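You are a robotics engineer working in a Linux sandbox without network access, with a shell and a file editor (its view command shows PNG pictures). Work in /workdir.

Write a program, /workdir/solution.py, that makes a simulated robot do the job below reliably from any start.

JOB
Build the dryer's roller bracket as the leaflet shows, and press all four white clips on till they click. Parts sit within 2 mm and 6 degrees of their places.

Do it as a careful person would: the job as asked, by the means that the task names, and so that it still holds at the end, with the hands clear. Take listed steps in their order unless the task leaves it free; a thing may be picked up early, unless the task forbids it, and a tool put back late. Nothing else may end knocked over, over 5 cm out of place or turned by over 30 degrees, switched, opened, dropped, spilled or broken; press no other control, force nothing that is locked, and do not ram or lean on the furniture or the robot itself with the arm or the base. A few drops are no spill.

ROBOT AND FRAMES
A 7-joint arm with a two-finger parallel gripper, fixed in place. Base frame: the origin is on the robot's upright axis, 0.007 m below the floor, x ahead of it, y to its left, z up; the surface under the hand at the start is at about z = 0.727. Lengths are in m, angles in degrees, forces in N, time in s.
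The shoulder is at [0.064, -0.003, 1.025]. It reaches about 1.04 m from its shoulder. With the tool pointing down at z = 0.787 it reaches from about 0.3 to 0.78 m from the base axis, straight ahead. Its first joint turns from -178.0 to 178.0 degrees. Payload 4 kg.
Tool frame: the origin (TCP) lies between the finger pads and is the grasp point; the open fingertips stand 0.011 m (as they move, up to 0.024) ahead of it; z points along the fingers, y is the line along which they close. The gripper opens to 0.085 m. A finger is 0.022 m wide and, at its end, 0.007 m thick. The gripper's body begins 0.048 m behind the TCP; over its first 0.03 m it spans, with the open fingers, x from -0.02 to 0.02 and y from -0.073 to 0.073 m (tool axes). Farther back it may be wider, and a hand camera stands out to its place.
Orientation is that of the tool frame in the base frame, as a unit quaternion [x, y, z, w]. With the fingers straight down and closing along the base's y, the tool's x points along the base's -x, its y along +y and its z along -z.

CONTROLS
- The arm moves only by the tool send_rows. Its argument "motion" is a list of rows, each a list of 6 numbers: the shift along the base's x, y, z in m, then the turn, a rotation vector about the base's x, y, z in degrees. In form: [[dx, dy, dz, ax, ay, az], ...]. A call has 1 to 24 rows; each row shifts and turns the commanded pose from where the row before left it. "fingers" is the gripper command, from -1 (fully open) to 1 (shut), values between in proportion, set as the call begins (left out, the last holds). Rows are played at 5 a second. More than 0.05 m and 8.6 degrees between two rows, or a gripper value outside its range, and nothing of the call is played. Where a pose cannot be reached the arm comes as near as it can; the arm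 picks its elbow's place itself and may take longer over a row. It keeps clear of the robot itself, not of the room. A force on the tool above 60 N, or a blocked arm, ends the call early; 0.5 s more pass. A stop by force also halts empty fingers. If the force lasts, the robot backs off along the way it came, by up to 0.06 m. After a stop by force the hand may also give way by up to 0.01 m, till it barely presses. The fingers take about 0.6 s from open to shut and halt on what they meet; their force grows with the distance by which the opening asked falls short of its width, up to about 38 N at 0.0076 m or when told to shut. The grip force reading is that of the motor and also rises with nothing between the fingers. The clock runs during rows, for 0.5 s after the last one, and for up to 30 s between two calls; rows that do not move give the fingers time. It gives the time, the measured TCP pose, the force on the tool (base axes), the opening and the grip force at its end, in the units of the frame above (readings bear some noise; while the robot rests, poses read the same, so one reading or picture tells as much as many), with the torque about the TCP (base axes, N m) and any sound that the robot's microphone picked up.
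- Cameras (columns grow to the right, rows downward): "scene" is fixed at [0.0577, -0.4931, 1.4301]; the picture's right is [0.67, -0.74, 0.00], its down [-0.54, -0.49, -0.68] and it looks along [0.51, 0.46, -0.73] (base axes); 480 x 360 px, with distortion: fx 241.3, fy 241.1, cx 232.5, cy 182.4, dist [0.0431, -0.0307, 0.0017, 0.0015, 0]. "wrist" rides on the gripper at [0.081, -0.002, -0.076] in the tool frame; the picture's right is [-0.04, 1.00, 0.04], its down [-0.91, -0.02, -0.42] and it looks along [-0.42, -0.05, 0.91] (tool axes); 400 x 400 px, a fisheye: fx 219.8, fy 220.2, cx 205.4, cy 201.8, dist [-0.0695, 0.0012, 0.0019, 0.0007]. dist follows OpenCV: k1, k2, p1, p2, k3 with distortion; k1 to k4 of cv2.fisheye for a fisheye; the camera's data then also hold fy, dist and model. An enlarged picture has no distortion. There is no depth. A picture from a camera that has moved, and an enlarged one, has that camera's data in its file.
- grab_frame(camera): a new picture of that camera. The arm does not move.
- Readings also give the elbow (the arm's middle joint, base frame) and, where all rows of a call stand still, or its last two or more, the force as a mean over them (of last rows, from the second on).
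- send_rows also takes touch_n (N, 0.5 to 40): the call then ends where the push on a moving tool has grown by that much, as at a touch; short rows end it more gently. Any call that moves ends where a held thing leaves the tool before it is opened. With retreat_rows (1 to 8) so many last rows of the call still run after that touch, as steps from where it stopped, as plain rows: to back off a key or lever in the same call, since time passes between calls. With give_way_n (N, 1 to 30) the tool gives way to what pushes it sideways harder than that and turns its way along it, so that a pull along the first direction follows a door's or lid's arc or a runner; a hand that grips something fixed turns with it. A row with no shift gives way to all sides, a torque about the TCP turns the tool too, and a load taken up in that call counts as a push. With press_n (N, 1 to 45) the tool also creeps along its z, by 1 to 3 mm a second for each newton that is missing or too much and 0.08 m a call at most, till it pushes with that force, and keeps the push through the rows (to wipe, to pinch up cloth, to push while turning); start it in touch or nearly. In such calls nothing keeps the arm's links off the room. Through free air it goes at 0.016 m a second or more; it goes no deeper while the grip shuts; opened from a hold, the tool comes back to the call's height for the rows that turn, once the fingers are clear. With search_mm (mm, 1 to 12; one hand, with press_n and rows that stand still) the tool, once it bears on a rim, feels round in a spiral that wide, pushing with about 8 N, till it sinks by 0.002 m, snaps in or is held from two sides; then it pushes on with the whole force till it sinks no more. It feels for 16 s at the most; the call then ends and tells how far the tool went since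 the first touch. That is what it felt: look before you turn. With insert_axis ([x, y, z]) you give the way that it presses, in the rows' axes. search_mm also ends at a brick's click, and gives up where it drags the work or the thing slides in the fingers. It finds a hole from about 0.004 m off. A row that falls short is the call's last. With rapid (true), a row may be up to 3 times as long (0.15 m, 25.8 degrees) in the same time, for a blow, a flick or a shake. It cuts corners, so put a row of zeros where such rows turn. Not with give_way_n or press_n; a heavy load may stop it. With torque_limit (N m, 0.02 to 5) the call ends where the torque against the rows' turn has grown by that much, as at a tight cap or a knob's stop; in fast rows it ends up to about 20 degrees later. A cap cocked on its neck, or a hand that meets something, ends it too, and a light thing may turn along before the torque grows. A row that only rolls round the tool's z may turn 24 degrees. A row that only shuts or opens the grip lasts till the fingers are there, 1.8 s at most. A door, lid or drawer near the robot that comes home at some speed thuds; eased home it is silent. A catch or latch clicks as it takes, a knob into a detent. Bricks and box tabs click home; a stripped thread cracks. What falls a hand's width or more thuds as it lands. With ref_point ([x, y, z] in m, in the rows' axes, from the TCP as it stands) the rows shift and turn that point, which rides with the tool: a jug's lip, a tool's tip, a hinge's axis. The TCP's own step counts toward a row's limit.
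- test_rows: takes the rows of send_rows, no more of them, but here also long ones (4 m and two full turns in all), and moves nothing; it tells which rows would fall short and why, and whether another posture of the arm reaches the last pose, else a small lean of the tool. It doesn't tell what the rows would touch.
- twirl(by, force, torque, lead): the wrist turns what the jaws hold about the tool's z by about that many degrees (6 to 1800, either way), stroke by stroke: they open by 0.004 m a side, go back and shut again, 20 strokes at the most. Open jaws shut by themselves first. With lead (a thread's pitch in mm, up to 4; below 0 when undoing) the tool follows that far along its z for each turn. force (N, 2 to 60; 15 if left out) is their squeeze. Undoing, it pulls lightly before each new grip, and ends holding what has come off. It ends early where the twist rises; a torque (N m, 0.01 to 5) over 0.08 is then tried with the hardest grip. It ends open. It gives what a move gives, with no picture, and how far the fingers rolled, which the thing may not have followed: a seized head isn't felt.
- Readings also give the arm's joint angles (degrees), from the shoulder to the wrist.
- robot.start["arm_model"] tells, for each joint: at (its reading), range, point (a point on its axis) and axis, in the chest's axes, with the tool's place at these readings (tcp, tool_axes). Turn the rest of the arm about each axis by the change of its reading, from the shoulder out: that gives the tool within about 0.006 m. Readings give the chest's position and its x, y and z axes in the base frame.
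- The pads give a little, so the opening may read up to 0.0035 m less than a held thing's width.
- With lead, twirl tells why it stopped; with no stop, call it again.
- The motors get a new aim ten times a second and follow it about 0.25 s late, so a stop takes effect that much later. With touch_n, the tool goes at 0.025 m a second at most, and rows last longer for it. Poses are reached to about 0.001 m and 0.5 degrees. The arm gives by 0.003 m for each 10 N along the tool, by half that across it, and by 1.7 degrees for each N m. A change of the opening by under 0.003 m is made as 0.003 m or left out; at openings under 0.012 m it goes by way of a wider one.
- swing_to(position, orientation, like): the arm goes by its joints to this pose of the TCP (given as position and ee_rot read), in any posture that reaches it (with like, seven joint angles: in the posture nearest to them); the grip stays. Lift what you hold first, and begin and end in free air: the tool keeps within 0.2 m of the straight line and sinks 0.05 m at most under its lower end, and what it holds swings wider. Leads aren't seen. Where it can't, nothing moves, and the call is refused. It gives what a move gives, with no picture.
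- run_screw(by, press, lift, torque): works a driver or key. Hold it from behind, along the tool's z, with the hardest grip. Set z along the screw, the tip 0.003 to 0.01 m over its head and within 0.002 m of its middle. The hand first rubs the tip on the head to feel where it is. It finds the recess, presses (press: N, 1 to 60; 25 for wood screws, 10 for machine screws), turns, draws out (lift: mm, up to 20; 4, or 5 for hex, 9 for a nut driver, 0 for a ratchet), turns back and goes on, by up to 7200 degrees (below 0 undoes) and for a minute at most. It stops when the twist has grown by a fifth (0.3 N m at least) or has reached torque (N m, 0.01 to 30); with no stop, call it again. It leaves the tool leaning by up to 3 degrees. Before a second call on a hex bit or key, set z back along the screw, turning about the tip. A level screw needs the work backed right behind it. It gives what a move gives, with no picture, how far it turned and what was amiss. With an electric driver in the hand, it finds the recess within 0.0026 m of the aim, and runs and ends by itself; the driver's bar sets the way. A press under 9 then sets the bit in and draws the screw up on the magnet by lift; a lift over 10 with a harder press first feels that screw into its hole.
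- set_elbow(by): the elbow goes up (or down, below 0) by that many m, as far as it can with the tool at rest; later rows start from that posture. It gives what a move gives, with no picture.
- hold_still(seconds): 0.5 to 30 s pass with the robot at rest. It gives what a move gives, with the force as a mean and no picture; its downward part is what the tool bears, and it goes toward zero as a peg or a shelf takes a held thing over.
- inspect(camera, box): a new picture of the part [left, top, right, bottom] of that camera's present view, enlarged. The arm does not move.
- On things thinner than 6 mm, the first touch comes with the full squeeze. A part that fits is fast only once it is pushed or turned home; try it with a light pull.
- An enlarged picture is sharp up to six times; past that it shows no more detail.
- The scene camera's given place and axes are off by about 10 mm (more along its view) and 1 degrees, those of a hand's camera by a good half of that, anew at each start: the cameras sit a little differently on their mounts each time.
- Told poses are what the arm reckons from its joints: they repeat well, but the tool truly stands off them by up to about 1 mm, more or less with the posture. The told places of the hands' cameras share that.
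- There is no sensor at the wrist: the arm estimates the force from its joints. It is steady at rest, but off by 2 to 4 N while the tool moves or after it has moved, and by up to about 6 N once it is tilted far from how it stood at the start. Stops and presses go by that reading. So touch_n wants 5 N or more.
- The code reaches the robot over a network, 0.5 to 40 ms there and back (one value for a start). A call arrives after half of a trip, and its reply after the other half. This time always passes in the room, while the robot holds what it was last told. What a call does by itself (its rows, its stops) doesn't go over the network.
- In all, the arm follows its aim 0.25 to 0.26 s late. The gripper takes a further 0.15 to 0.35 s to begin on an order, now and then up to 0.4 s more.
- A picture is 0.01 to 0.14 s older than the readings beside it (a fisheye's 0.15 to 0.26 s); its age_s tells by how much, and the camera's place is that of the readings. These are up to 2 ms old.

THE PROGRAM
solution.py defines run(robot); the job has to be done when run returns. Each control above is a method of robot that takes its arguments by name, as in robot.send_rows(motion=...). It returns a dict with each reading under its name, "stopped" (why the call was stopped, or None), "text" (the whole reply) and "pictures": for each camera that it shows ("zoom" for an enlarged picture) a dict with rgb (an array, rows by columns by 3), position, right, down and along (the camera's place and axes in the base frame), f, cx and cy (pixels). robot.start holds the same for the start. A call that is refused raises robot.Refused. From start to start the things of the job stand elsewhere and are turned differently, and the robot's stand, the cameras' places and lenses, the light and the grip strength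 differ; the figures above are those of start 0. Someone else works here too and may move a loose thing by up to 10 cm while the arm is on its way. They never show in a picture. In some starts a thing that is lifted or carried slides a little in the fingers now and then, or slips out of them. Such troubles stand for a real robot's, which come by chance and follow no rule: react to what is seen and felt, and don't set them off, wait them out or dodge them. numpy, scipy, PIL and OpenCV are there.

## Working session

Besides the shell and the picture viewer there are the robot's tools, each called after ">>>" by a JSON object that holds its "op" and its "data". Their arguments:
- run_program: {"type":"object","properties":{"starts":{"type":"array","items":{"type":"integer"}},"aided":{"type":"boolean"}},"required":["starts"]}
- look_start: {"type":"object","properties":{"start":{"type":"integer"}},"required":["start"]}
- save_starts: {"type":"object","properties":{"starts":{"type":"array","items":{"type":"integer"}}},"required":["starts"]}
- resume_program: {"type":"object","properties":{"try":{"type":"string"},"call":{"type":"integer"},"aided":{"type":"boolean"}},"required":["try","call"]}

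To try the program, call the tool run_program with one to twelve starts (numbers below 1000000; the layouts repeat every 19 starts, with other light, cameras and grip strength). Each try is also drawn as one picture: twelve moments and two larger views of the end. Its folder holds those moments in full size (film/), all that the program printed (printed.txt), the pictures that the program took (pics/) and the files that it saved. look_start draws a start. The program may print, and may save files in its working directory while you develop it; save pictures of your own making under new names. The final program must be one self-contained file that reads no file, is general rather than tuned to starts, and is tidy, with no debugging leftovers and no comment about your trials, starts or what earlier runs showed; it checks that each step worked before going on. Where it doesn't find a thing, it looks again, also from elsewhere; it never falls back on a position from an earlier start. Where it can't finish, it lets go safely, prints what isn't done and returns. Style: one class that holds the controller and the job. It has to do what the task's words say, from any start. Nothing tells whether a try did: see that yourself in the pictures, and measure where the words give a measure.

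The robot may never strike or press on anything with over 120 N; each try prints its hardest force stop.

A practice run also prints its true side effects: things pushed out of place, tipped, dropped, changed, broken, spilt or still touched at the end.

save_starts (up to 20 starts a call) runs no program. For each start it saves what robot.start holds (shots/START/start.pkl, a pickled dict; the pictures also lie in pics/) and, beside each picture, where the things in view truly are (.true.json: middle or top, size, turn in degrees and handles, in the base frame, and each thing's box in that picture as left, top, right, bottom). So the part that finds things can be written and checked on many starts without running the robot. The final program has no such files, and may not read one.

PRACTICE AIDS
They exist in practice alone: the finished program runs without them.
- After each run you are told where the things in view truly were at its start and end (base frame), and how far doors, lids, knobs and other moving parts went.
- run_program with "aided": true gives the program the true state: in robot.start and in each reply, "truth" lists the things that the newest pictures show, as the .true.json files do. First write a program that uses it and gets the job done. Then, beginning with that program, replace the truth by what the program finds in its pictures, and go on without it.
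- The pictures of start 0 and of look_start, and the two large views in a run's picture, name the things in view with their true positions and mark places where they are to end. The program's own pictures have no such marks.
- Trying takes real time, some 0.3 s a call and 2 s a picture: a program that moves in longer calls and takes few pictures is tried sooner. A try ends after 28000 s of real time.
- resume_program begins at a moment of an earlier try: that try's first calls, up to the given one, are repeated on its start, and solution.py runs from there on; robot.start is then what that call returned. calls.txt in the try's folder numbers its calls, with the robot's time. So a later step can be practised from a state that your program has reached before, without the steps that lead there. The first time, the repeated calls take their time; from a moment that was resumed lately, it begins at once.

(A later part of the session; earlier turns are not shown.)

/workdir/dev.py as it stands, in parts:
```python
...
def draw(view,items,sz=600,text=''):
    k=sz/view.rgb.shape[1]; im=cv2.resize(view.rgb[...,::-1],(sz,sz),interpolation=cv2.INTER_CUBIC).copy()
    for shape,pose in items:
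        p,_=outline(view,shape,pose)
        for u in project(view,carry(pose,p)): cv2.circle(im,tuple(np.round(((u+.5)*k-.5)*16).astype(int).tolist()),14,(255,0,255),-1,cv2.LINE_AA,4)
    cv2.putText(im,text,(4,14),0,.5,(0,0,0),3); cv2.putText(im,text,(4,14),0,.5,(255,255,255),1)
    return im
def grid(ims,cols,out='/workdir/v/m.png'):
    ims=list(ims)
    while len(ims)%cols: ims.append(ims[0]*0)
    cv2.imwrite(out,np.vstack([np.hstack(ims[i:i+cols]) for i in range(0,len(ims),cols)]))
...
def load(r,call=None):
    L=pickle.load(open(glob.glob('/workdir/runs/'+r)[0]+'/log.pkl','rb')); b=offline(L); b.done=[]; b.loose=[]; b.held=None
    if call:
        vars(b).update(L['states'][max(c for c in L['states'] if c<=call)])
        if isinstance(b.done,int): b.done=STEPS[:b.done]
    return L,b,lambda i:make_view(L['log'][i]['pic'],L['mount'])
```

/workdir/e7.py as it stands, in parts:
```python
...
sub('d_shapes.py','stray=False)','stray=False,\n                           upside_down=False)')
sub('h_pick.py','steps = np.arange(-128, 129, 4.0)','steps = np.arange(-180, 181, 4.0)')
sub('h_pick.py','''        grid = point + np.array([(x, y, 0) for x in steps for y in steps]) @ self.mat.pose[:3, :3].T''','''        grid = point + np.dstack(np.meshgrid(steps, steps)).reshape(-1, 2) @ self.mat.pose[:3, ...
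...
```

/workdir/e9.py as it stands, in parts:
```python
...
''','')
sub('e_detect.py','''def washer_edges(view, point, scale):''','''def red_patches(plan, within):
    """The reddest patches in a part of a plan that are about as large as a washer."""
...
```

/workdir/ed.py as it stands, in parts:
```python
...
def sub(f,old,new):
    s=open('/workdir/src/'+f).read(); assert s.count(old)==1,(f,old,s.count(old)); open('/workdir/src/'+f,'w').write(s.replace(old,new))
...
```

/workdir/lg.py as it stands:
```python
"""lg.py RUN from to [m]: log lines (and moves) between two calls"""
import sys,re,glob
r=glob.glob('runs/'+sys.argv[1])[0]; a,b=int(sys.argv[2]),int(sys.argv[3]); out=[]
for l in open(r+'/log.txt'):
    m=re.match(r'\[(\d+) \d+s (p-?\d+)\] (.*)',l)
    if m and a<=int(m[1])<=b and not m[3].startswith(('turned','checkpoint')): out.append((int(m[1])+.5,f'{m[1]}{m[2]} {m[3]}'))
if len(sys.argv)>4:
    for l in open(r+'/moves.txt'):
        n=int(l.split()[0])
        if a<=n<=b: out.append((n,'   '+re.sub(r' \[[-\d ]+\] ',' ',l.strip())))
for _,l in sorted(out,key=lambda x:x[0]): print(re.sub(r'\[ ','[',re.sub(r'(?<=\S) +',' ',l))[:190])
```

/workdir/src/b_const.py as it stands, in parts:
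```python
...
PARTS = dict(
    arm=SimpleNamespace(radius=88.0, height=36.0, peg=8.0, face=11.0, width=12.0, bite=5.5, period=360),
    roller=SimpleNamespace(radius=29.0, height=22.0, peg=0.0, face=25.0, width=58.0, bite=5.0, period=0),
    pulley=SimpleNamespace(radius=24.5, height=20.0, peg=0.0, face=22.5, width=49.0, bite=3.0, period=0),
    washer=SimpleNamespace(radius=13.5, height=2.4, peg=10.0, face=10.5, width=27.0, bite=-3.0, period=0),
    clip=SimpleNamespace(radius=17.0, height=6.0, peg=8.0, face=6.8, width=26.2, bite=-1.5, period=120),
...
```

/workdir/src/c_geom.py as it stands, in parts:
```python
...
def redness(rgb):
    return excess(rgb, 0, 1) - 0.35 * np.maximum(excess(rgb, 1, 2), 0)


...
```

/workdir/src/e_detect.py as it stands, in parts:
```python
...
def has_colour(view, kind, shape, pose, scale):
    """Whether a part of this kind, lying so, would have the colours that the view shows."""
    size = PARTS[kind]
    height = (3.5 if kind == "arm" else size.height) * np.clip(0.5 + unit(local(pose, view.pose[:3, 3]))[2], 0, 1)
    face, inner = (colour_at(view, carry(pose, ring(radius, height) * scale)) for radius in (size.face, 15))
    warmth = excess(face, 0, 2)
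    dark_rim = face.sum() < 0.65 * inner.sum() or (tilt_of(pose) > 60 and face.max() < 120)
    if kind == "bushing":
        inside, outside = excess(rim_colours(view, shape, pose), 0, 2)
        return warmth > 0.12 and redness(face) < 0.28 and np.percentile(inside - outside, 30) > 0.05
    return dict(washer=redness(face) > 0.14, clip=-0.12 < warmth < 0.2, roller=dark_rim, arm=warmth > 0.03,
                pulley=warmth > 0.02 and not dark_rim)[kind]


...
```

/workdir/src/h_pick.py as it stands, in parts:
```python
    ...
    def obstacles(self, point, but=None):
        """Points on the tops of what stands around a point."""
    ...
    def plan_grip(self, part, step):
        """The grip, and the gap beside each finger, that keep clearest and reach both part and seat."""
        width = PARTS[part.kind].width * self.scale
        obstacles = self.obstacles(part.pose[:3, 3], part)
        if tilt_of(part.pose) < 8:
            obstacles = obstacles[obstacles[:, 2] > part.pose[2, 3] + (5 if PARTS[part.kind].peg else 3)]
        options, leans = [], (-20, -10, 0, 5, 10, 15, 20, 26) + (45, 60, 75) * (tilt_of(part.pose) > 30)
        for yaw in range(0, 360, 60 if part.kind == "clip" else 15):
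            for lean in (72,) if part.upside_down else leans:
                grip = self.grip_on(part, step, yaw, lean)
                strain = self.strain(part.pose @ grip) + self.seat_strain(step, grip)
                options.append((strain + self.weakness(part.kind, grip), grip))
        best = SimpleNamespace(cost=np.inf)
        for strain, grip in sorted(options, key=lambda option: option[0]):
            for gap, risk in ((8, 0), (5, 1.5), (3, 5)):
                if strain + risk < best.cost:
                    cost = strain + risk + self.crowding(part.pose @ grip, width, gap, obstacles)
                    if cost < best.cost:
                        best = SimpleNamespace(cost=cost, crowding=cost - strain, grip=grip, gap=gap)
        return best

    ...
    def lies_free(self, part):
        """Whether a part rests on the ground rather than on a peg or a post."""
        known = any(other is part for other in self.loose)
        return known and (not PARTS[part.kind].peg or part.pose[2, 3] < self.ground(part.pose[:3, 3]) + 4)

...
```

```bash
cd /workdir && cat > e10.py <<'EOF'
from ed import *
sub('e_detect.py','''    return dict(washer=redness(face) > 0.14, clip=''','''    red = redness(face) > (0.06 if face.max() > 245 else 0.12)
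    return dict(washer=red, clip=''')
sub('h_pick.py','''            obstacles = obstacles[obstacles[:, 2] > part.pose[2, 3] + (5 if PARTS[part.kind].peg else 3)]''',
'''            obstacles = obstacles[obstacles[:, 2] > part.pose[2, 3] + (3 if self.lies_free(part) else 8)]''')
EOF
python3 e10.py; python3 build.py; grep -h "examine clip" runs/021_start234/log.txt; grep -h "hover clip" runs/021_start234/log.txt; grep -h "calibration\|loose" runs/021_*/log.txt | cut -c1-170; python3 lg.py 021_start212 48 62; python3 lg.py 021_start257 290 310
```

```text
1518 lines
[363 604s p109] examine clip 0.78 [ 631.74 -243.69  731.96] tilt 0.5
[404 663s p118] examine clip 0.81 [531.23 363.33 731.79] tilt 0.59
[446 725s p127] examine clip 0.8 [ 563.29 -316.19  731.75] tilt 0.35
[486 784s p136] examine clip 0.81 [606.77 296.07 731.63] tilt 0.07
[365 607s p110] hover clip 0.78 [-0.05 -0.1   0.67] miss 0.22
[406 666s p119] hover clip 0.8 [ 0.   -0.09  1.29] miss 0.09
[448 729s p128] hover clip 0.79 [-0.02  0.11  0.65] miss 0.21
[488 787s p137] hover clip 0.8 [-0.   -0.08  1.2 ] miss 0.15
[25 52s p9] calibration [  -4.19    7.49   -3.37   -0.16   -0.48   -0.01  563.07 -180.92  742.15    0.93] 9 0.16
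[46 82s p19] loose a73 w95 p93 w93 w92 r91 b88 r88 w83 w82 b81 b79 c76 c71 c71 c70 b47
[28 55s p10] calibration [ -1.76   0.62   7.24  -0.06  -0.51   0.16 485.49 361.16 740.05   1.  ] 9 0.14
[48 82s p20] loose a74 p99 w96 r95 w94 w93 w91 r89 w89 b82 c75 c74 b71 c70 c69 b66 b46
[28 55s p10] calibration [ -2.67   1.54  -5.38   0.11   0.12  -0.55 485.53 361.34 739.93   1.  ] 9 0.14
[48 82s p20] loose a76 p99 b97 w96 w94 w93 r92 w92 r91 w90 b81 b79 c78 c72 c71 c68
[25 52s p9] calibration [  1.93  -0.4   -3.54   0.15  -0.37  -0.28 544.18 233.33 734.83   1.  ] 9 0.15
[45 78s p19] loose a83 p97 w95 w93 w91 w90 w90 r90 b88 r86 b86 b85 c78 c74 c73 c73 b63
[28 55s p10] calibration [ -0.96   4.66  10.37  -0.67   0.05   0.52 535.7  292.45 748.79   0.98] 9 0.15
[48 82s p20] loose a84 w94 w94 p93 w93 b91 r90 w90 r88 b80 b79 w79 c77 c71 c71 c70
[28 55s p10] calibration [  -0.79   -4.2    -7.98   -0.34    0.68   -0.74  480.9  -319.78  744.77    0.93] 5 0.14
[25 52s p9] calibration [   3.63    2.18    3.05   -0.04   -0.11   -0.13  566.55 -170.98  746.27    0.96] 9 0.19
[45 81s p19] loose a79 w94 p93 r93 b92 w92 w92 r91 w90 w90 b88 b82 c77 c73 c72 c70
48p20 mat 791.01 291.04 scale 329.65 329.88
48p20 bracket [676.59 221.57 730.08] -96.16 [0.42 0.66 0.39 0.61 0.34 0.53]
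48p20 loose a74 p99 w96 r95 w94 w93 w91 r89 w89 b82 c75 c74 b71 c70 c69 b66 b46
48p20 ===== ('bushing', 'first shaft', 20.6)
50p21 examine bushing 1.0 [516.42 645.54 718.58] tilt 0.23
52p22 hover bushing 0.05 [0.03 0.02 2.46] miss 0.01
52p22 ===== ('bushing', 'first shaft', 20.6)
54p23 examine bushing NONE
56p24 found bushing 0.75 [563.94 698.41 717.23] tilt 2.08
56p24 ===== ('bushing', 'first shaft', 20.6)
58p25 examine bushing 1.0 [562.3 697.75 718.25] tilt 3.01
62p26 hover bushing 0.78 [0.51 -0.18 3.98] miss 0.24
62p26 plan 138.68 0.0 gap 8 lean 26.0 slack 15.67
291p88 examine pulley 0.81 [473.32 -93.93 725.09] tilt 0.52
293p89 hover pulley 0.8 [0.11 0.19 -0.7 ] miss 0.16
293p89 plan 0.01 0.0 gap 8 lean 0.0 slack 309.97
296p89 closed -1.55 44.2 [0.27 -0.07 0.16] [0.8, -1.1, -0.2]
301p90 found pulley 0.96 [447.22 -90.4 725.7 ] tilt 0.17
301p90 ===== ('pulley', 'stud', 38.6)
303p91 examine pulley 0.81 [446.82 -90.58 725.6 ] tilt 0.54
305p92 hover pulley 0.82 [0.08 0.32 -0.63] miss 0.36
305p92 plan 0.0 0.0 gap 8 lean 0.0 slack 336.42
308p92 closed -2.05 44.0 [-0.23 0.06 -0.42] [1.0, -1.8, -0.7]
```

>>> {"op": "run_program", "data": {"starts": [256,204,211,223,238,205]}}

```text
start 256: the program ran to its end; ended at 819 s after 411 calls; force stops 0; side effects: none; picture: runs/022_start256/film.png
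truly, at the start (base frame, m): dryer roller bracket middle [0.472, -0.516, 0.764], turned -123.0 degrees; bronze bushing middle [0.519, -0.152, 0.726], turned -141.0 degrees; red fiber washer middle [0.528, -0.275, 0.742], turned 32.0 degrees; black drum roller middle [0.582, -0.086, 0.731], turned 151.0 degrees; red fiber washer middle [0.572, -0.234, 0.742], turned -115.0 degrees; bronze bushing middle [0.248, -0.362, 0.726], turned 131.0 degrees; red fiber washer middle [0.244, -0.545, 0.742], turned -168.0 degrees; black drum roller middle [0.185, -0.668, 0.742], turned -69.0 degrees; red fiber washer middle [0.199, -0.586, 0.742], turned -133.0 degrees; bronze bushing middle [0.699, -0.136, 0.726], turned 29.0 degrees; idler arm middle [0.403, -0.425, 0.756], turned -137.0 degrees; red fiber washer middle [0.481, -0.32, 0.742], turned 62.0 degrees; yellow idler pulley middle [0.3, -0.478, 0.741], turned -169.0 degrees; white retaining clip middle [0.613, -0.282, 0.742], turned -144.0 degrees; white retaining clip middle [0.247, -0.628, 0.742], turned -118.0 degrees; white retaining clip middle [0.615, -0.188, 0.742], turned -128.0 degrees
truly, at the end (base frame, m): dryer roller bracket middle [0.472, -0.516, 0.764], turned -123.0 degrees; black drum roller middle [0.534, -0.421, 0.775], turned 118.0 degrees; red fiber washer middle [0.572, -0.234, 0.742], turned -115.0 degrees; red fiber washer middle [0.453, -0.526, 0.767], turned -142.0 degrees; black drum roller middle [0.41, -0.612, 0.775], turned -47.0 degrees; red fiber washer middle [0.199, -0.586, 0.742], turned -133.0 degrees; idler arm middle [0.461, -0.513, 0.779], turned -123.0 degrees; yellow idler pulley middle [0.3, -0.478, 0.741], turned -169.0 degrees; white retaining clip middle [0.614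, -0.282, 0.742], turned -144.0 degrees; white retaining clip middle [0.247, -0.628, 0.742], turned -118.0 degrees; white retaining clip middle [0.615, -0.188, 0.742], turned -128.0 degrees; white retaining clip middle [0.152, -0.626, 0.742], turned -148.0 degrees; dryer parts board middle [0.46, -0.487, 0.734], turned -137.0 degrees
9 RuntimeError('the pulley would not go on')

start 204: the program ran to its end; ended at 839 s after 537 calls; force stops 0; side effects: none; picture: runs/022_start204/film.png
truly, at the start (base frame, m): dryer roller bracket middle [0.7, 0.144, 0.755], turned -80.0 degrees; bronze bushing middle [0.349, 0.271, 0.717], turned 109.0 degrees; red fiber washer middle [0.53, 0.317, 0.733], turned 98.0 degrees; black drum roller middle [0.529, 0.523, 0.721], turned 54.0 degrees; red fiber washer middle [0.523, 0.377, 0.733], turned -82.0 degrees; bronze bushing middle [0.629, 0.104, 0.728], turned -2.0 degrees; red fiber washer middle [0.572, -0.074, 0.733], turned 89.0 degrees; black drum roller middle [0.657, -0.221, 0.733], turned 127.0 degrees; red fiber washer middle [0.579, -0.136, 0.733], turned 86.0 degrees; bronze bushing middle [0.465, 0.451, 0.717], turned 158.0 degrees; idler arm middle [0.574, 0.125, 0.747], turned -84.0 degrees; red fiber washer middle [0.536, 0.251, 0.733], turned -80.0 degrees; yellow idler pulley middle [0.477, -0.003, 0.721], turned -46.0 degrees; white retaining clip middle [0.587, 0.38, 0.733], turned -95.0 degrees; white retaining clip middle [0.642, -0.126, 0.733], turned -100.0 degrees; white retaining clip middle [0.513, 0.437, 0.733], turned -83.0 degrees
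truly, at the end (base frame, m): dryer roller bracket middle [0.701, 0.144, 0.755], turned -80.0 degrees; black drum roller middle [0.682, 0.257, 0.766], turned 4.0 degrees; red fiber washer middle [0.72, 0.031, 0.777], turned -119.0 degrees; red fiber washer middle [0.682, 0.256, 0.777], turned 129.0 degrees; black drum roller middle [0.72, 0.031, 0.766], turned -148.0 degrees; idler arm middle [0.69, 0.139, 0.77], turned -81.0 degrees; yellow idler pulley middle [0.692, 0.124, 0.769], turned -36.0 degrees; white retaining clip middle [0.685, 0.191, 0.76], turned -80.0 degrees; white retaining clip middle [0.685, 0.257, 0.782], turned -80.0 degrees; white retaining clip middle [0.696, 0.124, 0.782], turned -81.0 degrees; white retaining clip middle [0.723, 0.032, 0.782], turned -81.0 degrees; dryer parts board middle [0.658, 0.132, 0.724], turned -84.0 degrees
built 836

start 211: the program ran to its end; ended at 852 s after 539 calls; force stops 0; side effects: none; picture: runs/022_start211/film.png
truly, at the start (base frame, m): dryer roller bracket middle [0.66, 0.132, 0.759], turned -107.0 degrees; bronze bushing middle [0.444, 0.285, 0.72], turned -172.0 degrees; red fiber washer middle [0.529, 0.321, 0.736], turned -95.0 degrees; black drum roller middle [0.438, 0.503, 0.725], turned 29.0 degrees; red fiber washer middle [0.528, 0.384, 0.736], turned 114.0 degrees; bronze bushing middle [0.419, 0.144, 0.72], turned -104.0 degrees; red fiber washer middle [0.537, -0.074, 0.736], turned -85.0 degrees; black drum roller middle [0.587, -0.221, 0.736], turned 106.0 degrees; red fiber washer middle [0.537, -0.135, 0.736], turned 105.0 degrees; bronze bushing middle [0.513, 0.241, 0.731], turned -104.0 degrees; idler arm middle [0.543, 0.121, 0.75], turned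 85.0 degrees; red fiber washer middle [0.531, 0.257, 0.736], turned 68.0 degrees; yellow idler pulley middle [0.452, -0.012, 0.724], turned 166.0 degrees; white retaining clip middle [0.593, 0.382, 0.736], turned -87.0 degrees; white retaining clip middle [0.603, -0.13, 0.736], turned -62.0 degrees; white retaining clip middle [0.523, 0.447, 0.736], turned -67.0 degrees
truly, at the end (base frame, m): dryer roller bracket middle [0.661, 0.133, 0.759], turned -107.0 degrees; black drum roller middle [0.694, 0.243, 0.769], turned -4.0 degrees; red fiber washer middle [0.627, 0.023, 0.781], turned 69.0 degrees; red fiber washer middle [0.694, 0.243, 0.781], turned -45.0 degrees; black drum roller middle [0.627, 0.023, 0.769], turned 164.0 degrees; idler arm middle [0.649, 0.133, 0.774], turned -107.0 degrees; yellow idler pulley middle [0.645, 0.117, 0.772], turned 178.0 degrees; white retaining clip middle [0.648, 0.116, 0.785], turned -106.0 degrees; white retaining clip middle [0.694, 0.246, 0.786], turned 13.0 degrees; white retaining clip middle [0.667, 0.182, 0.764], turned -107.0 degrees; white retaining clip middle [0.626, 0.026, 0.786], turned 12.0 degrees; dryer parts board middle [0.642, 0.126, 0.727], turned -89.0 degrees
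built 850

start 223: the program ran to its end; ended at 906 s after 573 calls; force stops 0; side effects: none; picture: runs/022_start223/film.png
truly, at the start (base frame, m): dryer roller bracket middle [0.7, 0.144, 0.755], turned -80.0 degrees; bronze bushing middle [0.349, 0.271, 0.717], turned 109.0 degrees; red fiber washer middle [0.53, 0.317, 0.733], turned 98.0 degrees; black drum roller middle [0.529, 0.523, 0.721], turned 54.0 degrees; red fiber washer middle [0.523, 0.377, 0.733], turned -82.0 degrees; bronze bushing middle [0.629, 0.104, 0.728], turned -2.0 degrees; red fiber washer middle [0.572, -0.074, 0.733], turned 89.0 degrees; black drum roller middle [0.657, -0.221, 0.733], turned 127.0 degrees; red fiber washer middle [0.579, -0.136, 0.733], turned 86.0 degrees; bronze bushing middle [0.465, 0.451, 0.717], turned 158.0 degrees; idler arm middle [0.574, 0.125, 0.747], turned -84.0 degrees; red fiber washer middle [0.536, 0.251, 0.733], turned -80.0 degrees; yellow idler pulley middle [0.477, -0.003, 0.721], turned -46.0 degrees; white retaining clip middle [0.587, 0.38, 0.733], turned -95.0 degrees; white retaining clip middle [0.642, -0.126, 0.733], turned -100.0 degrees; white retaining clip middle [0.513, 0.437, 0.733], turned -83.0 degrees
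truly, at the end (base frame, m): dryer roller bracket middle [0.7, 0.144, 0.755], turned -80.0 degrees; red fiber washer middle [0.681, 0.256, 0.777], turned 109.0 degrees; black drum roller middle [0.681, 0.257, 0.766], turned 2.0 degrees; red fiber washer middle [0.719, 0.032, 0.777], turned 115.0 degrees; black drum roller middle [0.719, 0.032, 0.766], turned -148.0 degrees; idler arm middle [0.689, 0.139, 0.77], turned -81.0 degrees; yellow idler pulley middle [0.692, 0.124, 0.769], turned -36.0 degrees; white retaining clip middle [0.695, 0.124, 0.782], turned -81.0 degrees; white retaining clip middle [0.685, 0.257, 0.782], turned -79.0 degrees; white retaining clip middle [0.685, 0.191, 0.76], turned -81.0 degrees; white retaining clip middle [0.723, 0.032, 0.782], turned -81.0 degrees; dryer parts board middle [0.658, 0.132, 0.724], turned -84.0 degrees; white guest towel middle [1.076, 0.242, 0.844], its own corners [[1.037, 0.284, 0.713], [1.106, 0.102, 0.796], [1.094, 0.159, 0.736], [1.07, 0.376, 0.753]], 15% lying open
built 904

start 238: the program ran to its end; ended at 835 s after 532 calls; force stops 0; side effects: none; picture: runs/022_start238/film.png
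truly, at the start (base frame, m): dryer roller bracket middle [0.709, 0.06, 0.771], turned -98.0 degrees; bronze bushing middle [0.485, 0.183, 0.731], turned 146.0 degrees; red fiber washer middle [0.557, 0.233, 0.748], turned 61.0 degrees; black drum roller middle [0.611, 0.392, 0.748], turned -169.0 degrees; red fiber washer middle [0.557, 0.296, 0.748], turned 72.0 degrees; bronze bushing middle [0.576, -0.096, 0.743], turned 146.0 degrees; red fiber washer middle [0.566, -0.171, 0.748], turned 93.0 degrees; black drum roller middle [0.487, -0.251, 0.736], turned 152.0 degrees; red fiber washer middle [0.566, -0.235, 0.748], turned -97.0 degrees; idler arm middle [0.569, 0.008, 0.762], turned 88.0 degrees; red fiber washer middle [0.559, 0.166, 0.748], turned -96.0 degrees; yellow idler pulley middle [0.473, -0.094, 0.735], turned -61.0 degrees; white retaining clip middle [0.623, 0.293, 0.748], turned -114.0 degrees; white retaining clip middle [0.632, -0.23, 0.748], turned -73.0 degrees; white retaining clip middle [0.552, 0.359, 0.748], turned -111.0 degrees; white retaining clip middle [0.564, -0.299, 0.748], turned -89.0 degrees
truly, at the end (base frame, m): dryer roller bracket middle [0.71, 0.061, 0.771], turned -98.0 degrees; black drum roller middle [0.725, 0.177, 0.782], turned -177.0 degrees; red fiber washer middle [0.725, 0.177, 0.794], turned 65.0 degrees; red fiber washer middle [0.693, -0.056, 0.794], turned 98.0 degrees; black drum roller middle [0.693, -0.056, 0.782], turned 175.0 degrees; idler arm middle [0.697, 0.059, 0.786], turned -98.0 degrees; yellow idler pulley middle [0.695, 0.042, 0.785], turned -39.0 degrees; white retaining clip middle [0.709, 0.111, 0.776], turned -99.0 degrees; white retaining clip middle [0.724, 0.18, 0.799],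 turned 22.0 degrees; white retaining clip middle [0.698, 0.042, 0.798], turned -98.0 degrees; white retaining clip middle [0.697, -0.056, 0.799], turned -98.0 degrees; dryer parts board middle [0.672, 0.033, 0.739], turned -89.0 degrees
built 833

start 205: the program ran to its end; ended at 2089 s after 1004 calls; force stops 0; side effects: none; picture: runs/022_start205/film.png
truly, at the start (base frame, m): dryer roller bracket middle [0.66, 0.017, 0.769], turned -78.0 degrees; bronze bushing middle [0.465, 0.323, 0.728], turned 128.0 degrees; red fiber washer middle [0.532, 0.245, 0.745], turned 85.0 degrees; black drum roller middle [0.62, 0.358, 0.745], turned -97.0 degrees; red fiber washer middle [0.537, 0.309, 0.745], turned -76.0 degrees; bronze bushing middle [0.547, -0.092, 0.74], turned -71.0 degrees; red fiber washer middle [0.504, -0.166, 0.745], turned 57.0 degrees; black drum roller middle [0.559, -0.295, 0.745], turned -30.0 degrees; red fiber washer middle [0.501, -0.228, 0.745], turned -83.0 degrees; bronze bushing middle [0.504, 0.452, 0.728], turned -50.0 degrees; idler arm middle [0.537, 0.022, 0.76], turned 95.0 degrees; red fiber washer middle [0.528, 0.177, 0.745], turned 100.0 degrees; yellow idler pulley middle [0.44, -0.082, 0.732], turned -132.0 degrees; white retaining clip middle [0.604, 0.302, 0.745], turned -98.0 degrees; white retaining clip middle [0.568, -0.232, 0.745], turned -94.0 degrees; white retaining clip middle [0.538, 0.375, 0.745], turned -95.0 degrees
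truly, at the end (base frame, m): dryer roller bracket middle [0.661, 0.017, 0.769], turned -78.0 degrees; red fiber washer middle [0.685, -0.101, 0.792], turned 51.0 degrees; black drum roller middle [0.637, 0.135, 0.78], turned -115.0 degrees; red fiber washer middle [0.557, 0.227, 0.736], turned -16.0 degrees; black drum roller middle [0.684, -0.1, 0.78], turned -10.0 degrees; idler arm middle [0.649, 0.012, 0.785], turned -79.0 degrees; yellow idler pulley middle [0.652, -0.005, 0.783], turned -60.0 degrees; white retaining clip middle [0.688, -0.1, 0.797], turned -78.0 degrees; white retaining clip middle [0.638, 0.061, 0.774], turned 162.0 degrees; white retaining clip middle [0.491, 0.54, 0.736], turned 177.0 degrees; white retaining clip middle [0.64, 0.135, 0.797], turned -79.0 degrees; dryer parts board middle [0.631, 0.033, 0.736], turned -94.0 degrees
15 RuntimeError('the bracket was not found')
```

```bash
cd /workdir && python3 summ.py '022_start2[0-3][1348]' 10; python3 summ.py '022_start256' 22; python3 summ.py '022_start205' 60
```

```text
## 022_start204 snaps [36, 37, 27, 34] 
  144/p49 SLID arm 0.78 [0.11 -0.26 -0.61] [0.2 -0.2 0. ] 
  274/p86 SLID roller 0.92 [-0.51 0.01 0.53] [0.1 0.3 0. ]
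## 022_start211 snaps [34, 24, 38, 35] 
  316/p95 seated pulley 0.49 [0.62 0.16 0.41] miss 0.18
## 022_start223 snaps [32, 25, 32, 24] 
  93/p32  bushing second shaft AGAIN 
  97/p34 hover bushing 0.01 [0.54 -0.02 0.86] miss 0.16 
  97/p34  bushing second shaft AGAIN 
  99/p35 examine bushing NONE 
  101/p36  bushing second shaft AGAIN 
  141/p48 held bushing 0.73 [-0.97 -0.48 0.01] [0. 0. 0.] 
  141/p48 SLID bushing 0.87 [0.48 -0.2 1.53] [0.4 -2.7 0. ] 
  327/p102 held pulley 0.44 [-0.51 -0.09 0.01] [0. 0. 0.] 
  327/p102 SLID pulley 0.78 [1.2 0.09 2.17] [0.5 -0.7 -0. ] 
  355/p109 feel 1.0 [0.16 0.24 1.71] [-0.7, -0.6, 0.4]
## 022_start238 snaps [21, 19, 20, 25] 
  146/p48 held arm 0.64 [1.01 -0.32 -0.01] [-0.3 0.2 0.4] 
  146/p48 SLID arm 0.78 [-0.14 0.04 -1.38] [0.4 -0.4 -0. ]
## 022_start256 snaps [] 
  61/p23 found bushing NONE 
  61/p23  bushing first shaft AGAIN 
  176/p62 SLID arm 0.77 [-0.75 -0.02 -1.21] [0.1 -0.3 0.1] 
  205/p71 held washer 0.8 [-0.98 -0.45 0. ] [0. 0. 0.] 
  205/p71 SLID washer 0.81 [-1.45 -0.46 -0.52] [-0.4 0.3 0. ] 
  217/p74 examine washer NONE 
  219/p75  washer second shaft AGAIN 
  345/p115 hover pulley 0.19 [0.03 0.12 0.5 ] miss 0.10 
  345/p115  pulley stud AGAIN 
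  347/p116 examine pulley NONE 
  349/p117 found pulley NONE 
  349/p117  pulley stud AGAIN 
  351/p118 examine pulley NONE 
  353/p119  pulley stud AGAIN 
  357/p121 hover pulley 0.06 [-0.4 -0.9 -7.1] miss 0.14 
  357/p121  pulley stud AGAIN 
  361/p123 hover pulley 0.18 [0.02 -0.14 1.02] miss 0.34 
  361/p123  pulley stud AGAIN 
  363/p124 examine pulley NONE 
  365/p125  pulley stud AGAIN 
  369/p127 hover pulley 0.13 [0.12 -0.21 -3.11] miss 0.04 
  369/p127  pulley stud AGAIN
## 022_start205 snaps [18, 25, 32] 
  146/p48 SLID arm 0.65 [-1.06 0.17 -0.74] [-0.1 0. -0.1] 
  294/p89 hover pulley 0.07 [-0.3 0.19 0.23] miss 0.13 
  294/p89  pulley stud AGAIN 
  296/p90 examine pulley NONE 
  298/p91  pulley stud AGAIN 
  313/p96 held pulley 0.45 [-0.24 0.1 0. ] [0. 0. 0.] 
  344/p104 seated washer 0.4 [-1.77 1.61 1.97] miss 0.01 
  359/p109 SLID washer 0.81 [-1.09 0.04 -2.58] [-1.3 0.5 -0. ] 
  382/p115 post first shaft 0.25 [-2.42 0.13 -0.17] miss 4.73 
  386/p117 post first shaft 0.38 [-1.3 0.62 -0.91] miss 2.64 
  410/p129 post first shaft 0.26 [-2.39 0.19 0.04] miss 3.43 
  414/p131 post first shaft 0.37 [-2.07 -0.67 -2.66] miss 2.94 
  438/p143 post first shaft 0.28 [-3.5 0.37 -0.32] miss 4.78 
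  442/p145 post first shaft 0.41 [-2.21 -0.78 -2.51] miss 2.85 
  466/p157 post first shaft 0.25 [-3.16 0.14 0.45] miss 4.71 
  470/p159 post first shaft 0.37 [-1.95 -0.81 -2.19] miss 2.76 
  494/p170 found clip NONE 
  494/p170  clip first shaft AGAIN 
  507/p174 post first shaft 0.38 [-1.34 1.46 -1.56] miss 0.58 
  509/p175 held clip 0.25 [-0.19 0.01 0. ] [-0. -0. 0.2] 
  509/p175 SLID clip 0.61 [-2.21 0.77 2.03] [2.4 3.6 0.1] 
  516/p177 post first shaft 0.33 [-1.63 2.3 -7.4 ] miss 0.07 
  520/p179 post first shaft 0.33 [0.43 2.13 -5.26] miss 0.06 
  544/p191 post first shaft 0.3 [-3.1 4.19 -8.72] miss 0.22 
  548/p193 post first shaft 0.31 [-0.67 3.81 -7.34] miss 0.79 
  572/p205 post first shaft 0.3 [-3.27 4.21 -8.55] miss 0.08 
  576/p207 post first shaft 0.38 [-1.03 3.95 -6.95] miss 0.05 
  596/p217 SETDOWN [638.53 365.92 760.6 ] 2.61 -59.6 
  602/p218  clip first shaft AGAIN 
  616/p222 post first shaft 0.29 [-2.33 4.21 -8.53] miss 1.76 
  620/p224 post first shaft 0.34 [-0.91 3.97 -6.68] miss 0.27 
  644/p236 post first shaft 0.36 [-2.12 4.42 -7.98] miss 1.94 
  648/p238 post first shaft 0.3 [-0.61 3.93 -6.7 ] miss 0.47 
  672/p249 found clip NONE 
  672/p249  clip first shaft AGAIN 
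  686/p253 post first shaft 0.34 [-1.31 -1.47 3.64] miss 3.13 
  690/p255 post first shaft 0.48 [-3.9 0.52 -4.67] miss 7.44 
  714/p267 post first shaft 0.37 [-1.12 0. -0.52] miss 0.44 
  788/p283 plan 38.48 37.71 gap 8 lean 0.0 slack 267.24 
  848/p301 examine clip NONE 
  850/p302 found clip NONE 
  850/p302  clip stud AGAIN 
  907/p330 examine clip NONE 
  909/p331 found clip NONE 
  909/p331  clip stud AGAIN 
  911/p332 examine clip NONE 
  913/p333 found clip NONE 
  913/p333  clip stud AGAIN 
  915/p334 examine clip NONE 
  917/p335 found clip NONE 
  917/p335  clip stud AGAIN 
  921/p336 examine clip NONE 
  925/p337 found clip NONE 
  925/p337  clip stud AGAIN 
  933/p339 DRAG clip [598.13 453.42 843.31] [0.39 0.92 0. ] 
  943/p340  clip stud AGAIN 
  947/p341 examine clip NONE 
  949/p342 found clip NONE 
  949/p342  clip stud AGAIN 
  977/p353 examine clip NONE
```

```bash
cd /workdir && python3 lg.py 022_start205 320 344 m | cut -c1-160; cat show.py; python3 show.py 022_start205 "99,100,101,102,103,104,105,106,114,115,116,117" 4 350
```

```text
   320 travel<post_views<seated 7 [-43.95 -46.5 -0. ] [607.3 -51. 848.2] F [-0.1, 1.8, 1.9] op 58.3 0.0 [2 40 12 87 -11 49 11]
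   322 travel<post_views<seated 9 [6.97 109.72 -0.1 ] [614.3 58.3 848.6] F [0.0, 0.6, 2.0] op 58.3 0.1 [14 41 13 85 -10 50 -2]
323p98 seated pulley 0.7 [-0.16 0.19 -0.02] miss 0.02
323p98 ===== ('washer', 'first shaft', 57.0)
   324 travel<examine<take 13 [-150.81 214.21 -1.06] [462.5 272.2 847.3] F [1.5, 0.9, 2.1] op 58.3 0.0 [37 36 5 95 -4 49 0]
325p99 examine washer 1.0 [537.21 309.63 745.77] tilt 0.34
   326 travel<take<mount_part 10 [74.01 36.95 -55.19] {'fingers': -0.0005954761913333773} [536.7 309.8 792.4] F [1.0, 1.0, 1.6] op 42.4 0.0 [35 50 4 79 -5 52 1]
327p100 hover washer 0.9 [0. 0.1 -0.22] miss 0.22
327p100 plan 0.0 0.0 gap 8 lean 0.0 slack 163.93
   328 take<mount_part<assemble 2 [0.1 0.13 -16.36] [536.6 310. 775.9] F [0.6, 0.8, 1.9] op 42.4 0.1 [36 51 5 79 -4 50 0]
   329 settle<take<mount_part 3 [0. 0. -8.4] {'touch_n': 8} [536.6 309.7 767.3] F [0.0, 0.9, 2.1] op 42.4 0.2 [35 52 4 79 -4 49 0]
   330 close_on<take<mount_part<ass 4 [0. 0. 0.] {'fingers': 0.6111692296910194} [536.6 309.7 767.4] F [0.1, 1.1, 2.3] op 25.7 33.1 [35 52 4 79 -4 49 0]
330p100 closed -0.83 33.1 [-0.43 -0.25 0.1 ] [0.1, 1.1, 2.3]
   331 close_on<take<mount_part 3 [0. 0. 12.] [537.3 309.6 779.6] F [-0.3, 1.2, 0.7] op 25.7 33.4 [35 51 4 79 -4 50 0]
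   332 withdraw<close_on<take 5 [0. 0. 67.72] [537.5 309.5 847.3] F [0.9, 1.3, 1.5] op 25.7 33.1 [35 45 5 76 -4 59 0]
   333 travel<post_views<measure_po 12 [61.4 -233.6 0.01] [598.5 75.4 847.3] F [0.3, 1.6, 1.9] op 25.7 33.7 [14 43 10 82 -8 56 10]
   335 travel<post_views<measure_po 9 [-22.14 107.96 -0.08] [576.6 183.9 846.8] F [0.6, 0.5, 1.2] op 25.7 33.0 [25 43 10 81 -8 57 -2]
336p102 post first shaft 0.79 [0.89 -0.4 -0.61] miss 0.14
   337 travel<put_on<mount_part 9 [59.91 -49.72 -7.44] [636.7 133.4 839.2] F [0.5, 1.7, 3.4] op 16.5 0.1 ['stopped in row 5: the held thing left the tool; the c
   338 travel<put_on<mount_part 6 [-0.34 0.76 0.31] [636.6 134.6 839.1] F [0.7, 1.7, 3.3] op 16.5 0.0 [18 49 9 70 -8 62 4]
   339 let_go<mount_part<assemble<b 3 [0. 0. 0.] {'fingers': 0.14058099439690186} [636.6 134.6 839.1] F [0.7, 1.7, 3.3] op 36.5 0.1 [18 49 9 70 -8 62 4]
   340 withdraw<let_go<mount_part 2 [0. 0. 7.65] [636.4 134.6 847.3] F [0.6, 1.6, 2.1] op 36.5 0.0 [18 48 9 70 -8 63 4]
   341 travel<post_views<seated 7 [-37.02 -58.35 0. ] [599.4 76.1 846.9] F [1.3, 1.7, 2.5] op 36.5 0.1 [13 43 9 82 -7 56 9]
   343 travel<post_views<seated 9 [-22.14 107.7 0.04] [577.9 183.4 847. ] F [0.3, 1.3, 1.8] op 36.5 0.1 [24 43 9 81 -7 56 -3]
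344p104 seated washer 0.4 [-1.77 1.61 1.97] miss 0.01
344p104 ===== ('washer', 'second shaft', 57.0)
"""show.py RUN idx-expr|label cols size"""
from dev import *
L=pickle.load(open(glob.glob('runs/'+sys.argv[1])[0]+'/log.pkl','rb')); kit=make_kit(L['scale']); d=L['log']
idx=eval(sys.argv[2]) if not sys.argv[2].isalpha() else [i for i,e in enumerate(d) if e['fits'] and e['fits'][0][2].startswith(sys.argv[2])]
raw=len(sys.argv)>5
grid([draw(make_view(d[i]['pic'],L['mount']),[] if raw else [(kit[k],p) for k,p,_ in d[i]['fits']],int(sys.argv[4]),f"{i} "+(d[i]['fits'][0][2] if d[i]['fits'] else d[i]['tag'])) for i in idx],int(sys.argv[3]))
```

View /workdir/v/m.png

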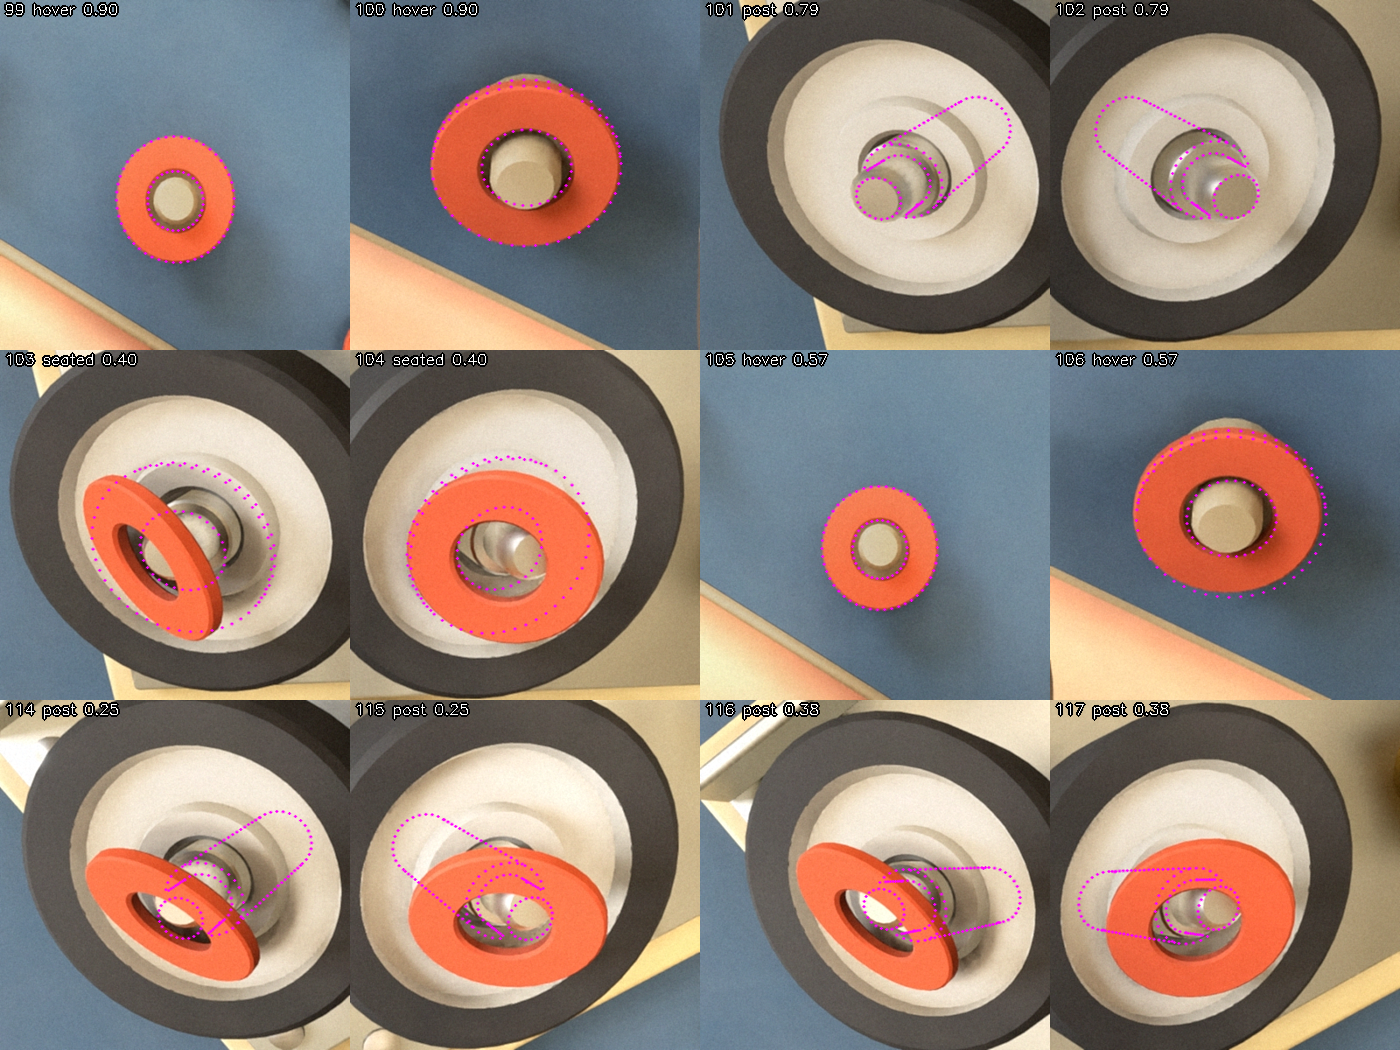

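```bash
cd /workdir && python3 summ.py '02[12]_*' 0 s | grep -v '##' | grep -v '^free'; python3 show.py 022_start256 "22,23,72,73,74,114,115,116,118,120,121,123" 6 250
```

```text
held arm 12 score 0.18/0.66 0.14±0.37 -0.05±0.25 -0.00±0.01 -0.02±0.34
held bushing 36 score 0.49/0.86 -0.04±0.36 -0.10±0.22 -0.00±0.01 0.00±0.00
held clip 44 score 0.25/0.72 -0.05±0.37 -0.05±0.21 -0.00±0.01 0.00±0.00
held pulley 11 score 0.44/0.60 -0.12±0.29 -0.03±0.18 0.00±0.01 0.00±0.00
held roller 24 score 0.47/0.81 -0.10±0.35 -0.05±0.26 0.01±0.01 0.00±0.00
held washer 58 score 0.55/0.76 -0.09±0.37 -0.05±0.23 -0.00±0.01 0.00±0.00
hover arm 12 score 0.71/0.80 0.01±0.05 -0.01±0.16 -0.27±0.95 0.20±0.13
hover bushing 41 score 0.01/0.92 0.04±0.13 0.02±0.14 -0.29±1.17 0.14±0.11
hover clip 47 score 0.58/0.80 1.13±7.65 -2.41±16.51 2.73±13.44 0.15±0.11
hover pulley 18 score 0.06/0.73 0.17±0.58 -0.10±0.31 -0.95±1.85 0.18±0.12
hover roller 24 score 0.68/0.88 0.03±0.05 0.05±0.11 -0.35±0.38 0.17±0.15
hover washer 58 score 0.57/0.90 0.00±0.01 -0.01±0.10 -0.09±0.54 0.16±0.11
post first 80 score 0.25/0.82 -0.51±1.11 0.50±1.31 -1.35±2.47 0.70±1.36
post pivot 35 score 0.80/0.87 -0.06±0.28 -0.02±0.23 0.37±0.36 0.18±0.13
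post second 59 score 0.63/0.85 0.11±0.27 -0.07±0.31 0.13±0.33 0.15±0.13
post stop 12 score 0.56/0.79 -0.00±0.29 0.10±0.15 -0.33±0.46 0.13±0.08
post stud 33 score 0.79/0.91 -0.36±0.67 -0.09±0.38 0.34±0.35 0.15±0.11
seated arm 24 score 0.77/0.85 -0.14±0.30 0.03±0.49 0.05±0.38 0.12±0.09
seated bushing 36 score 0.88/0.93 -0.17±0.37 0.13±0.30 0.08±0.40 0.16±0.13
seated clip 86 score 0.65/0.82 0.08±0.31 -0.01±0.27 0.90±0.67 0.17±0.12
seated pulley 11 score 0.49/0.68 -0.35±0.59 0.01±0.31 0.19±0.26 0.11±0.11
seated roller 24 score 0.77/0.88 -0.15±0.25 -0.00±0.35 0.52±0.34 0.17±0.14
seated washer 58 score 0.40/0.89 -0.06±0.42 0.06±0.44 0.43±0.41 0.13±0.10
```

View /workdir/v/m.png

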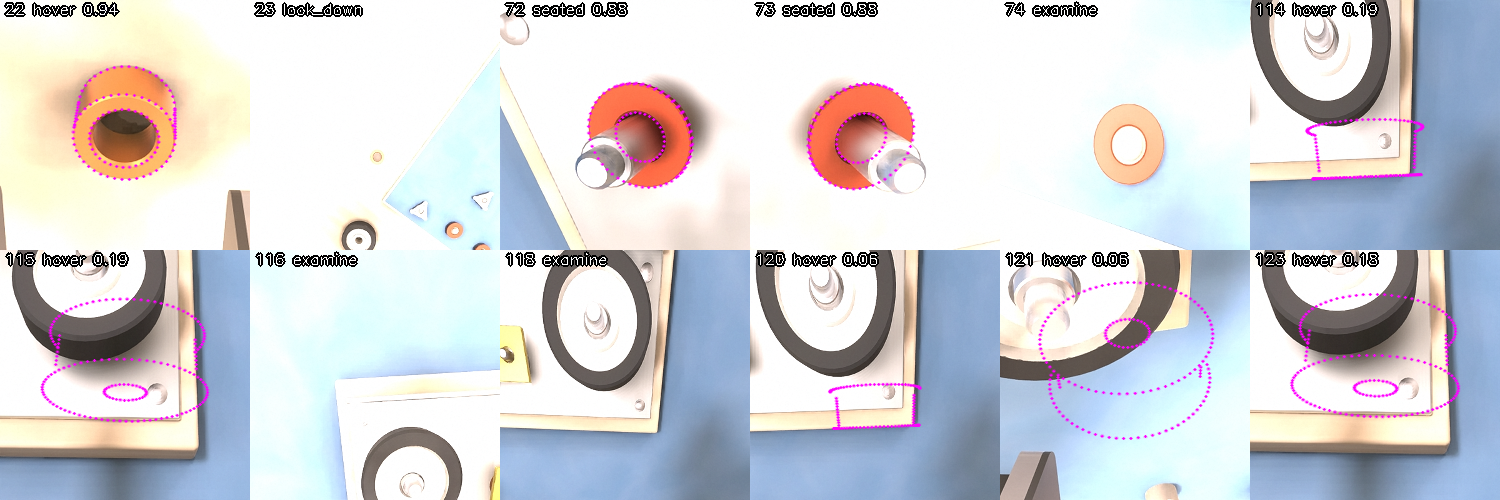

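```bash
cd /workdir && cat > t_pul.py <<'EOF'
from dev import *
ims=[]
for r in ('022_start211','021_start247'):
    L,b,V=load(r)
    for i,e in enumerate(L['log']):
        if e['fits'] and e['fits'][0][0]=='pulley' and e['tag']!='examine' and len(ims)%3!=0 or (e['fits'] and e['fits'][0][0]=='pulley' and e['tag']=='take'):
            k,p,t=e['fits'][0]; ims.append(draw(V(i),[(b.kit[k],p)],480,f"{i} {t}"))
grid(ims,3)
EOF
python3 t_pul.py
```

```text
(no output)
```

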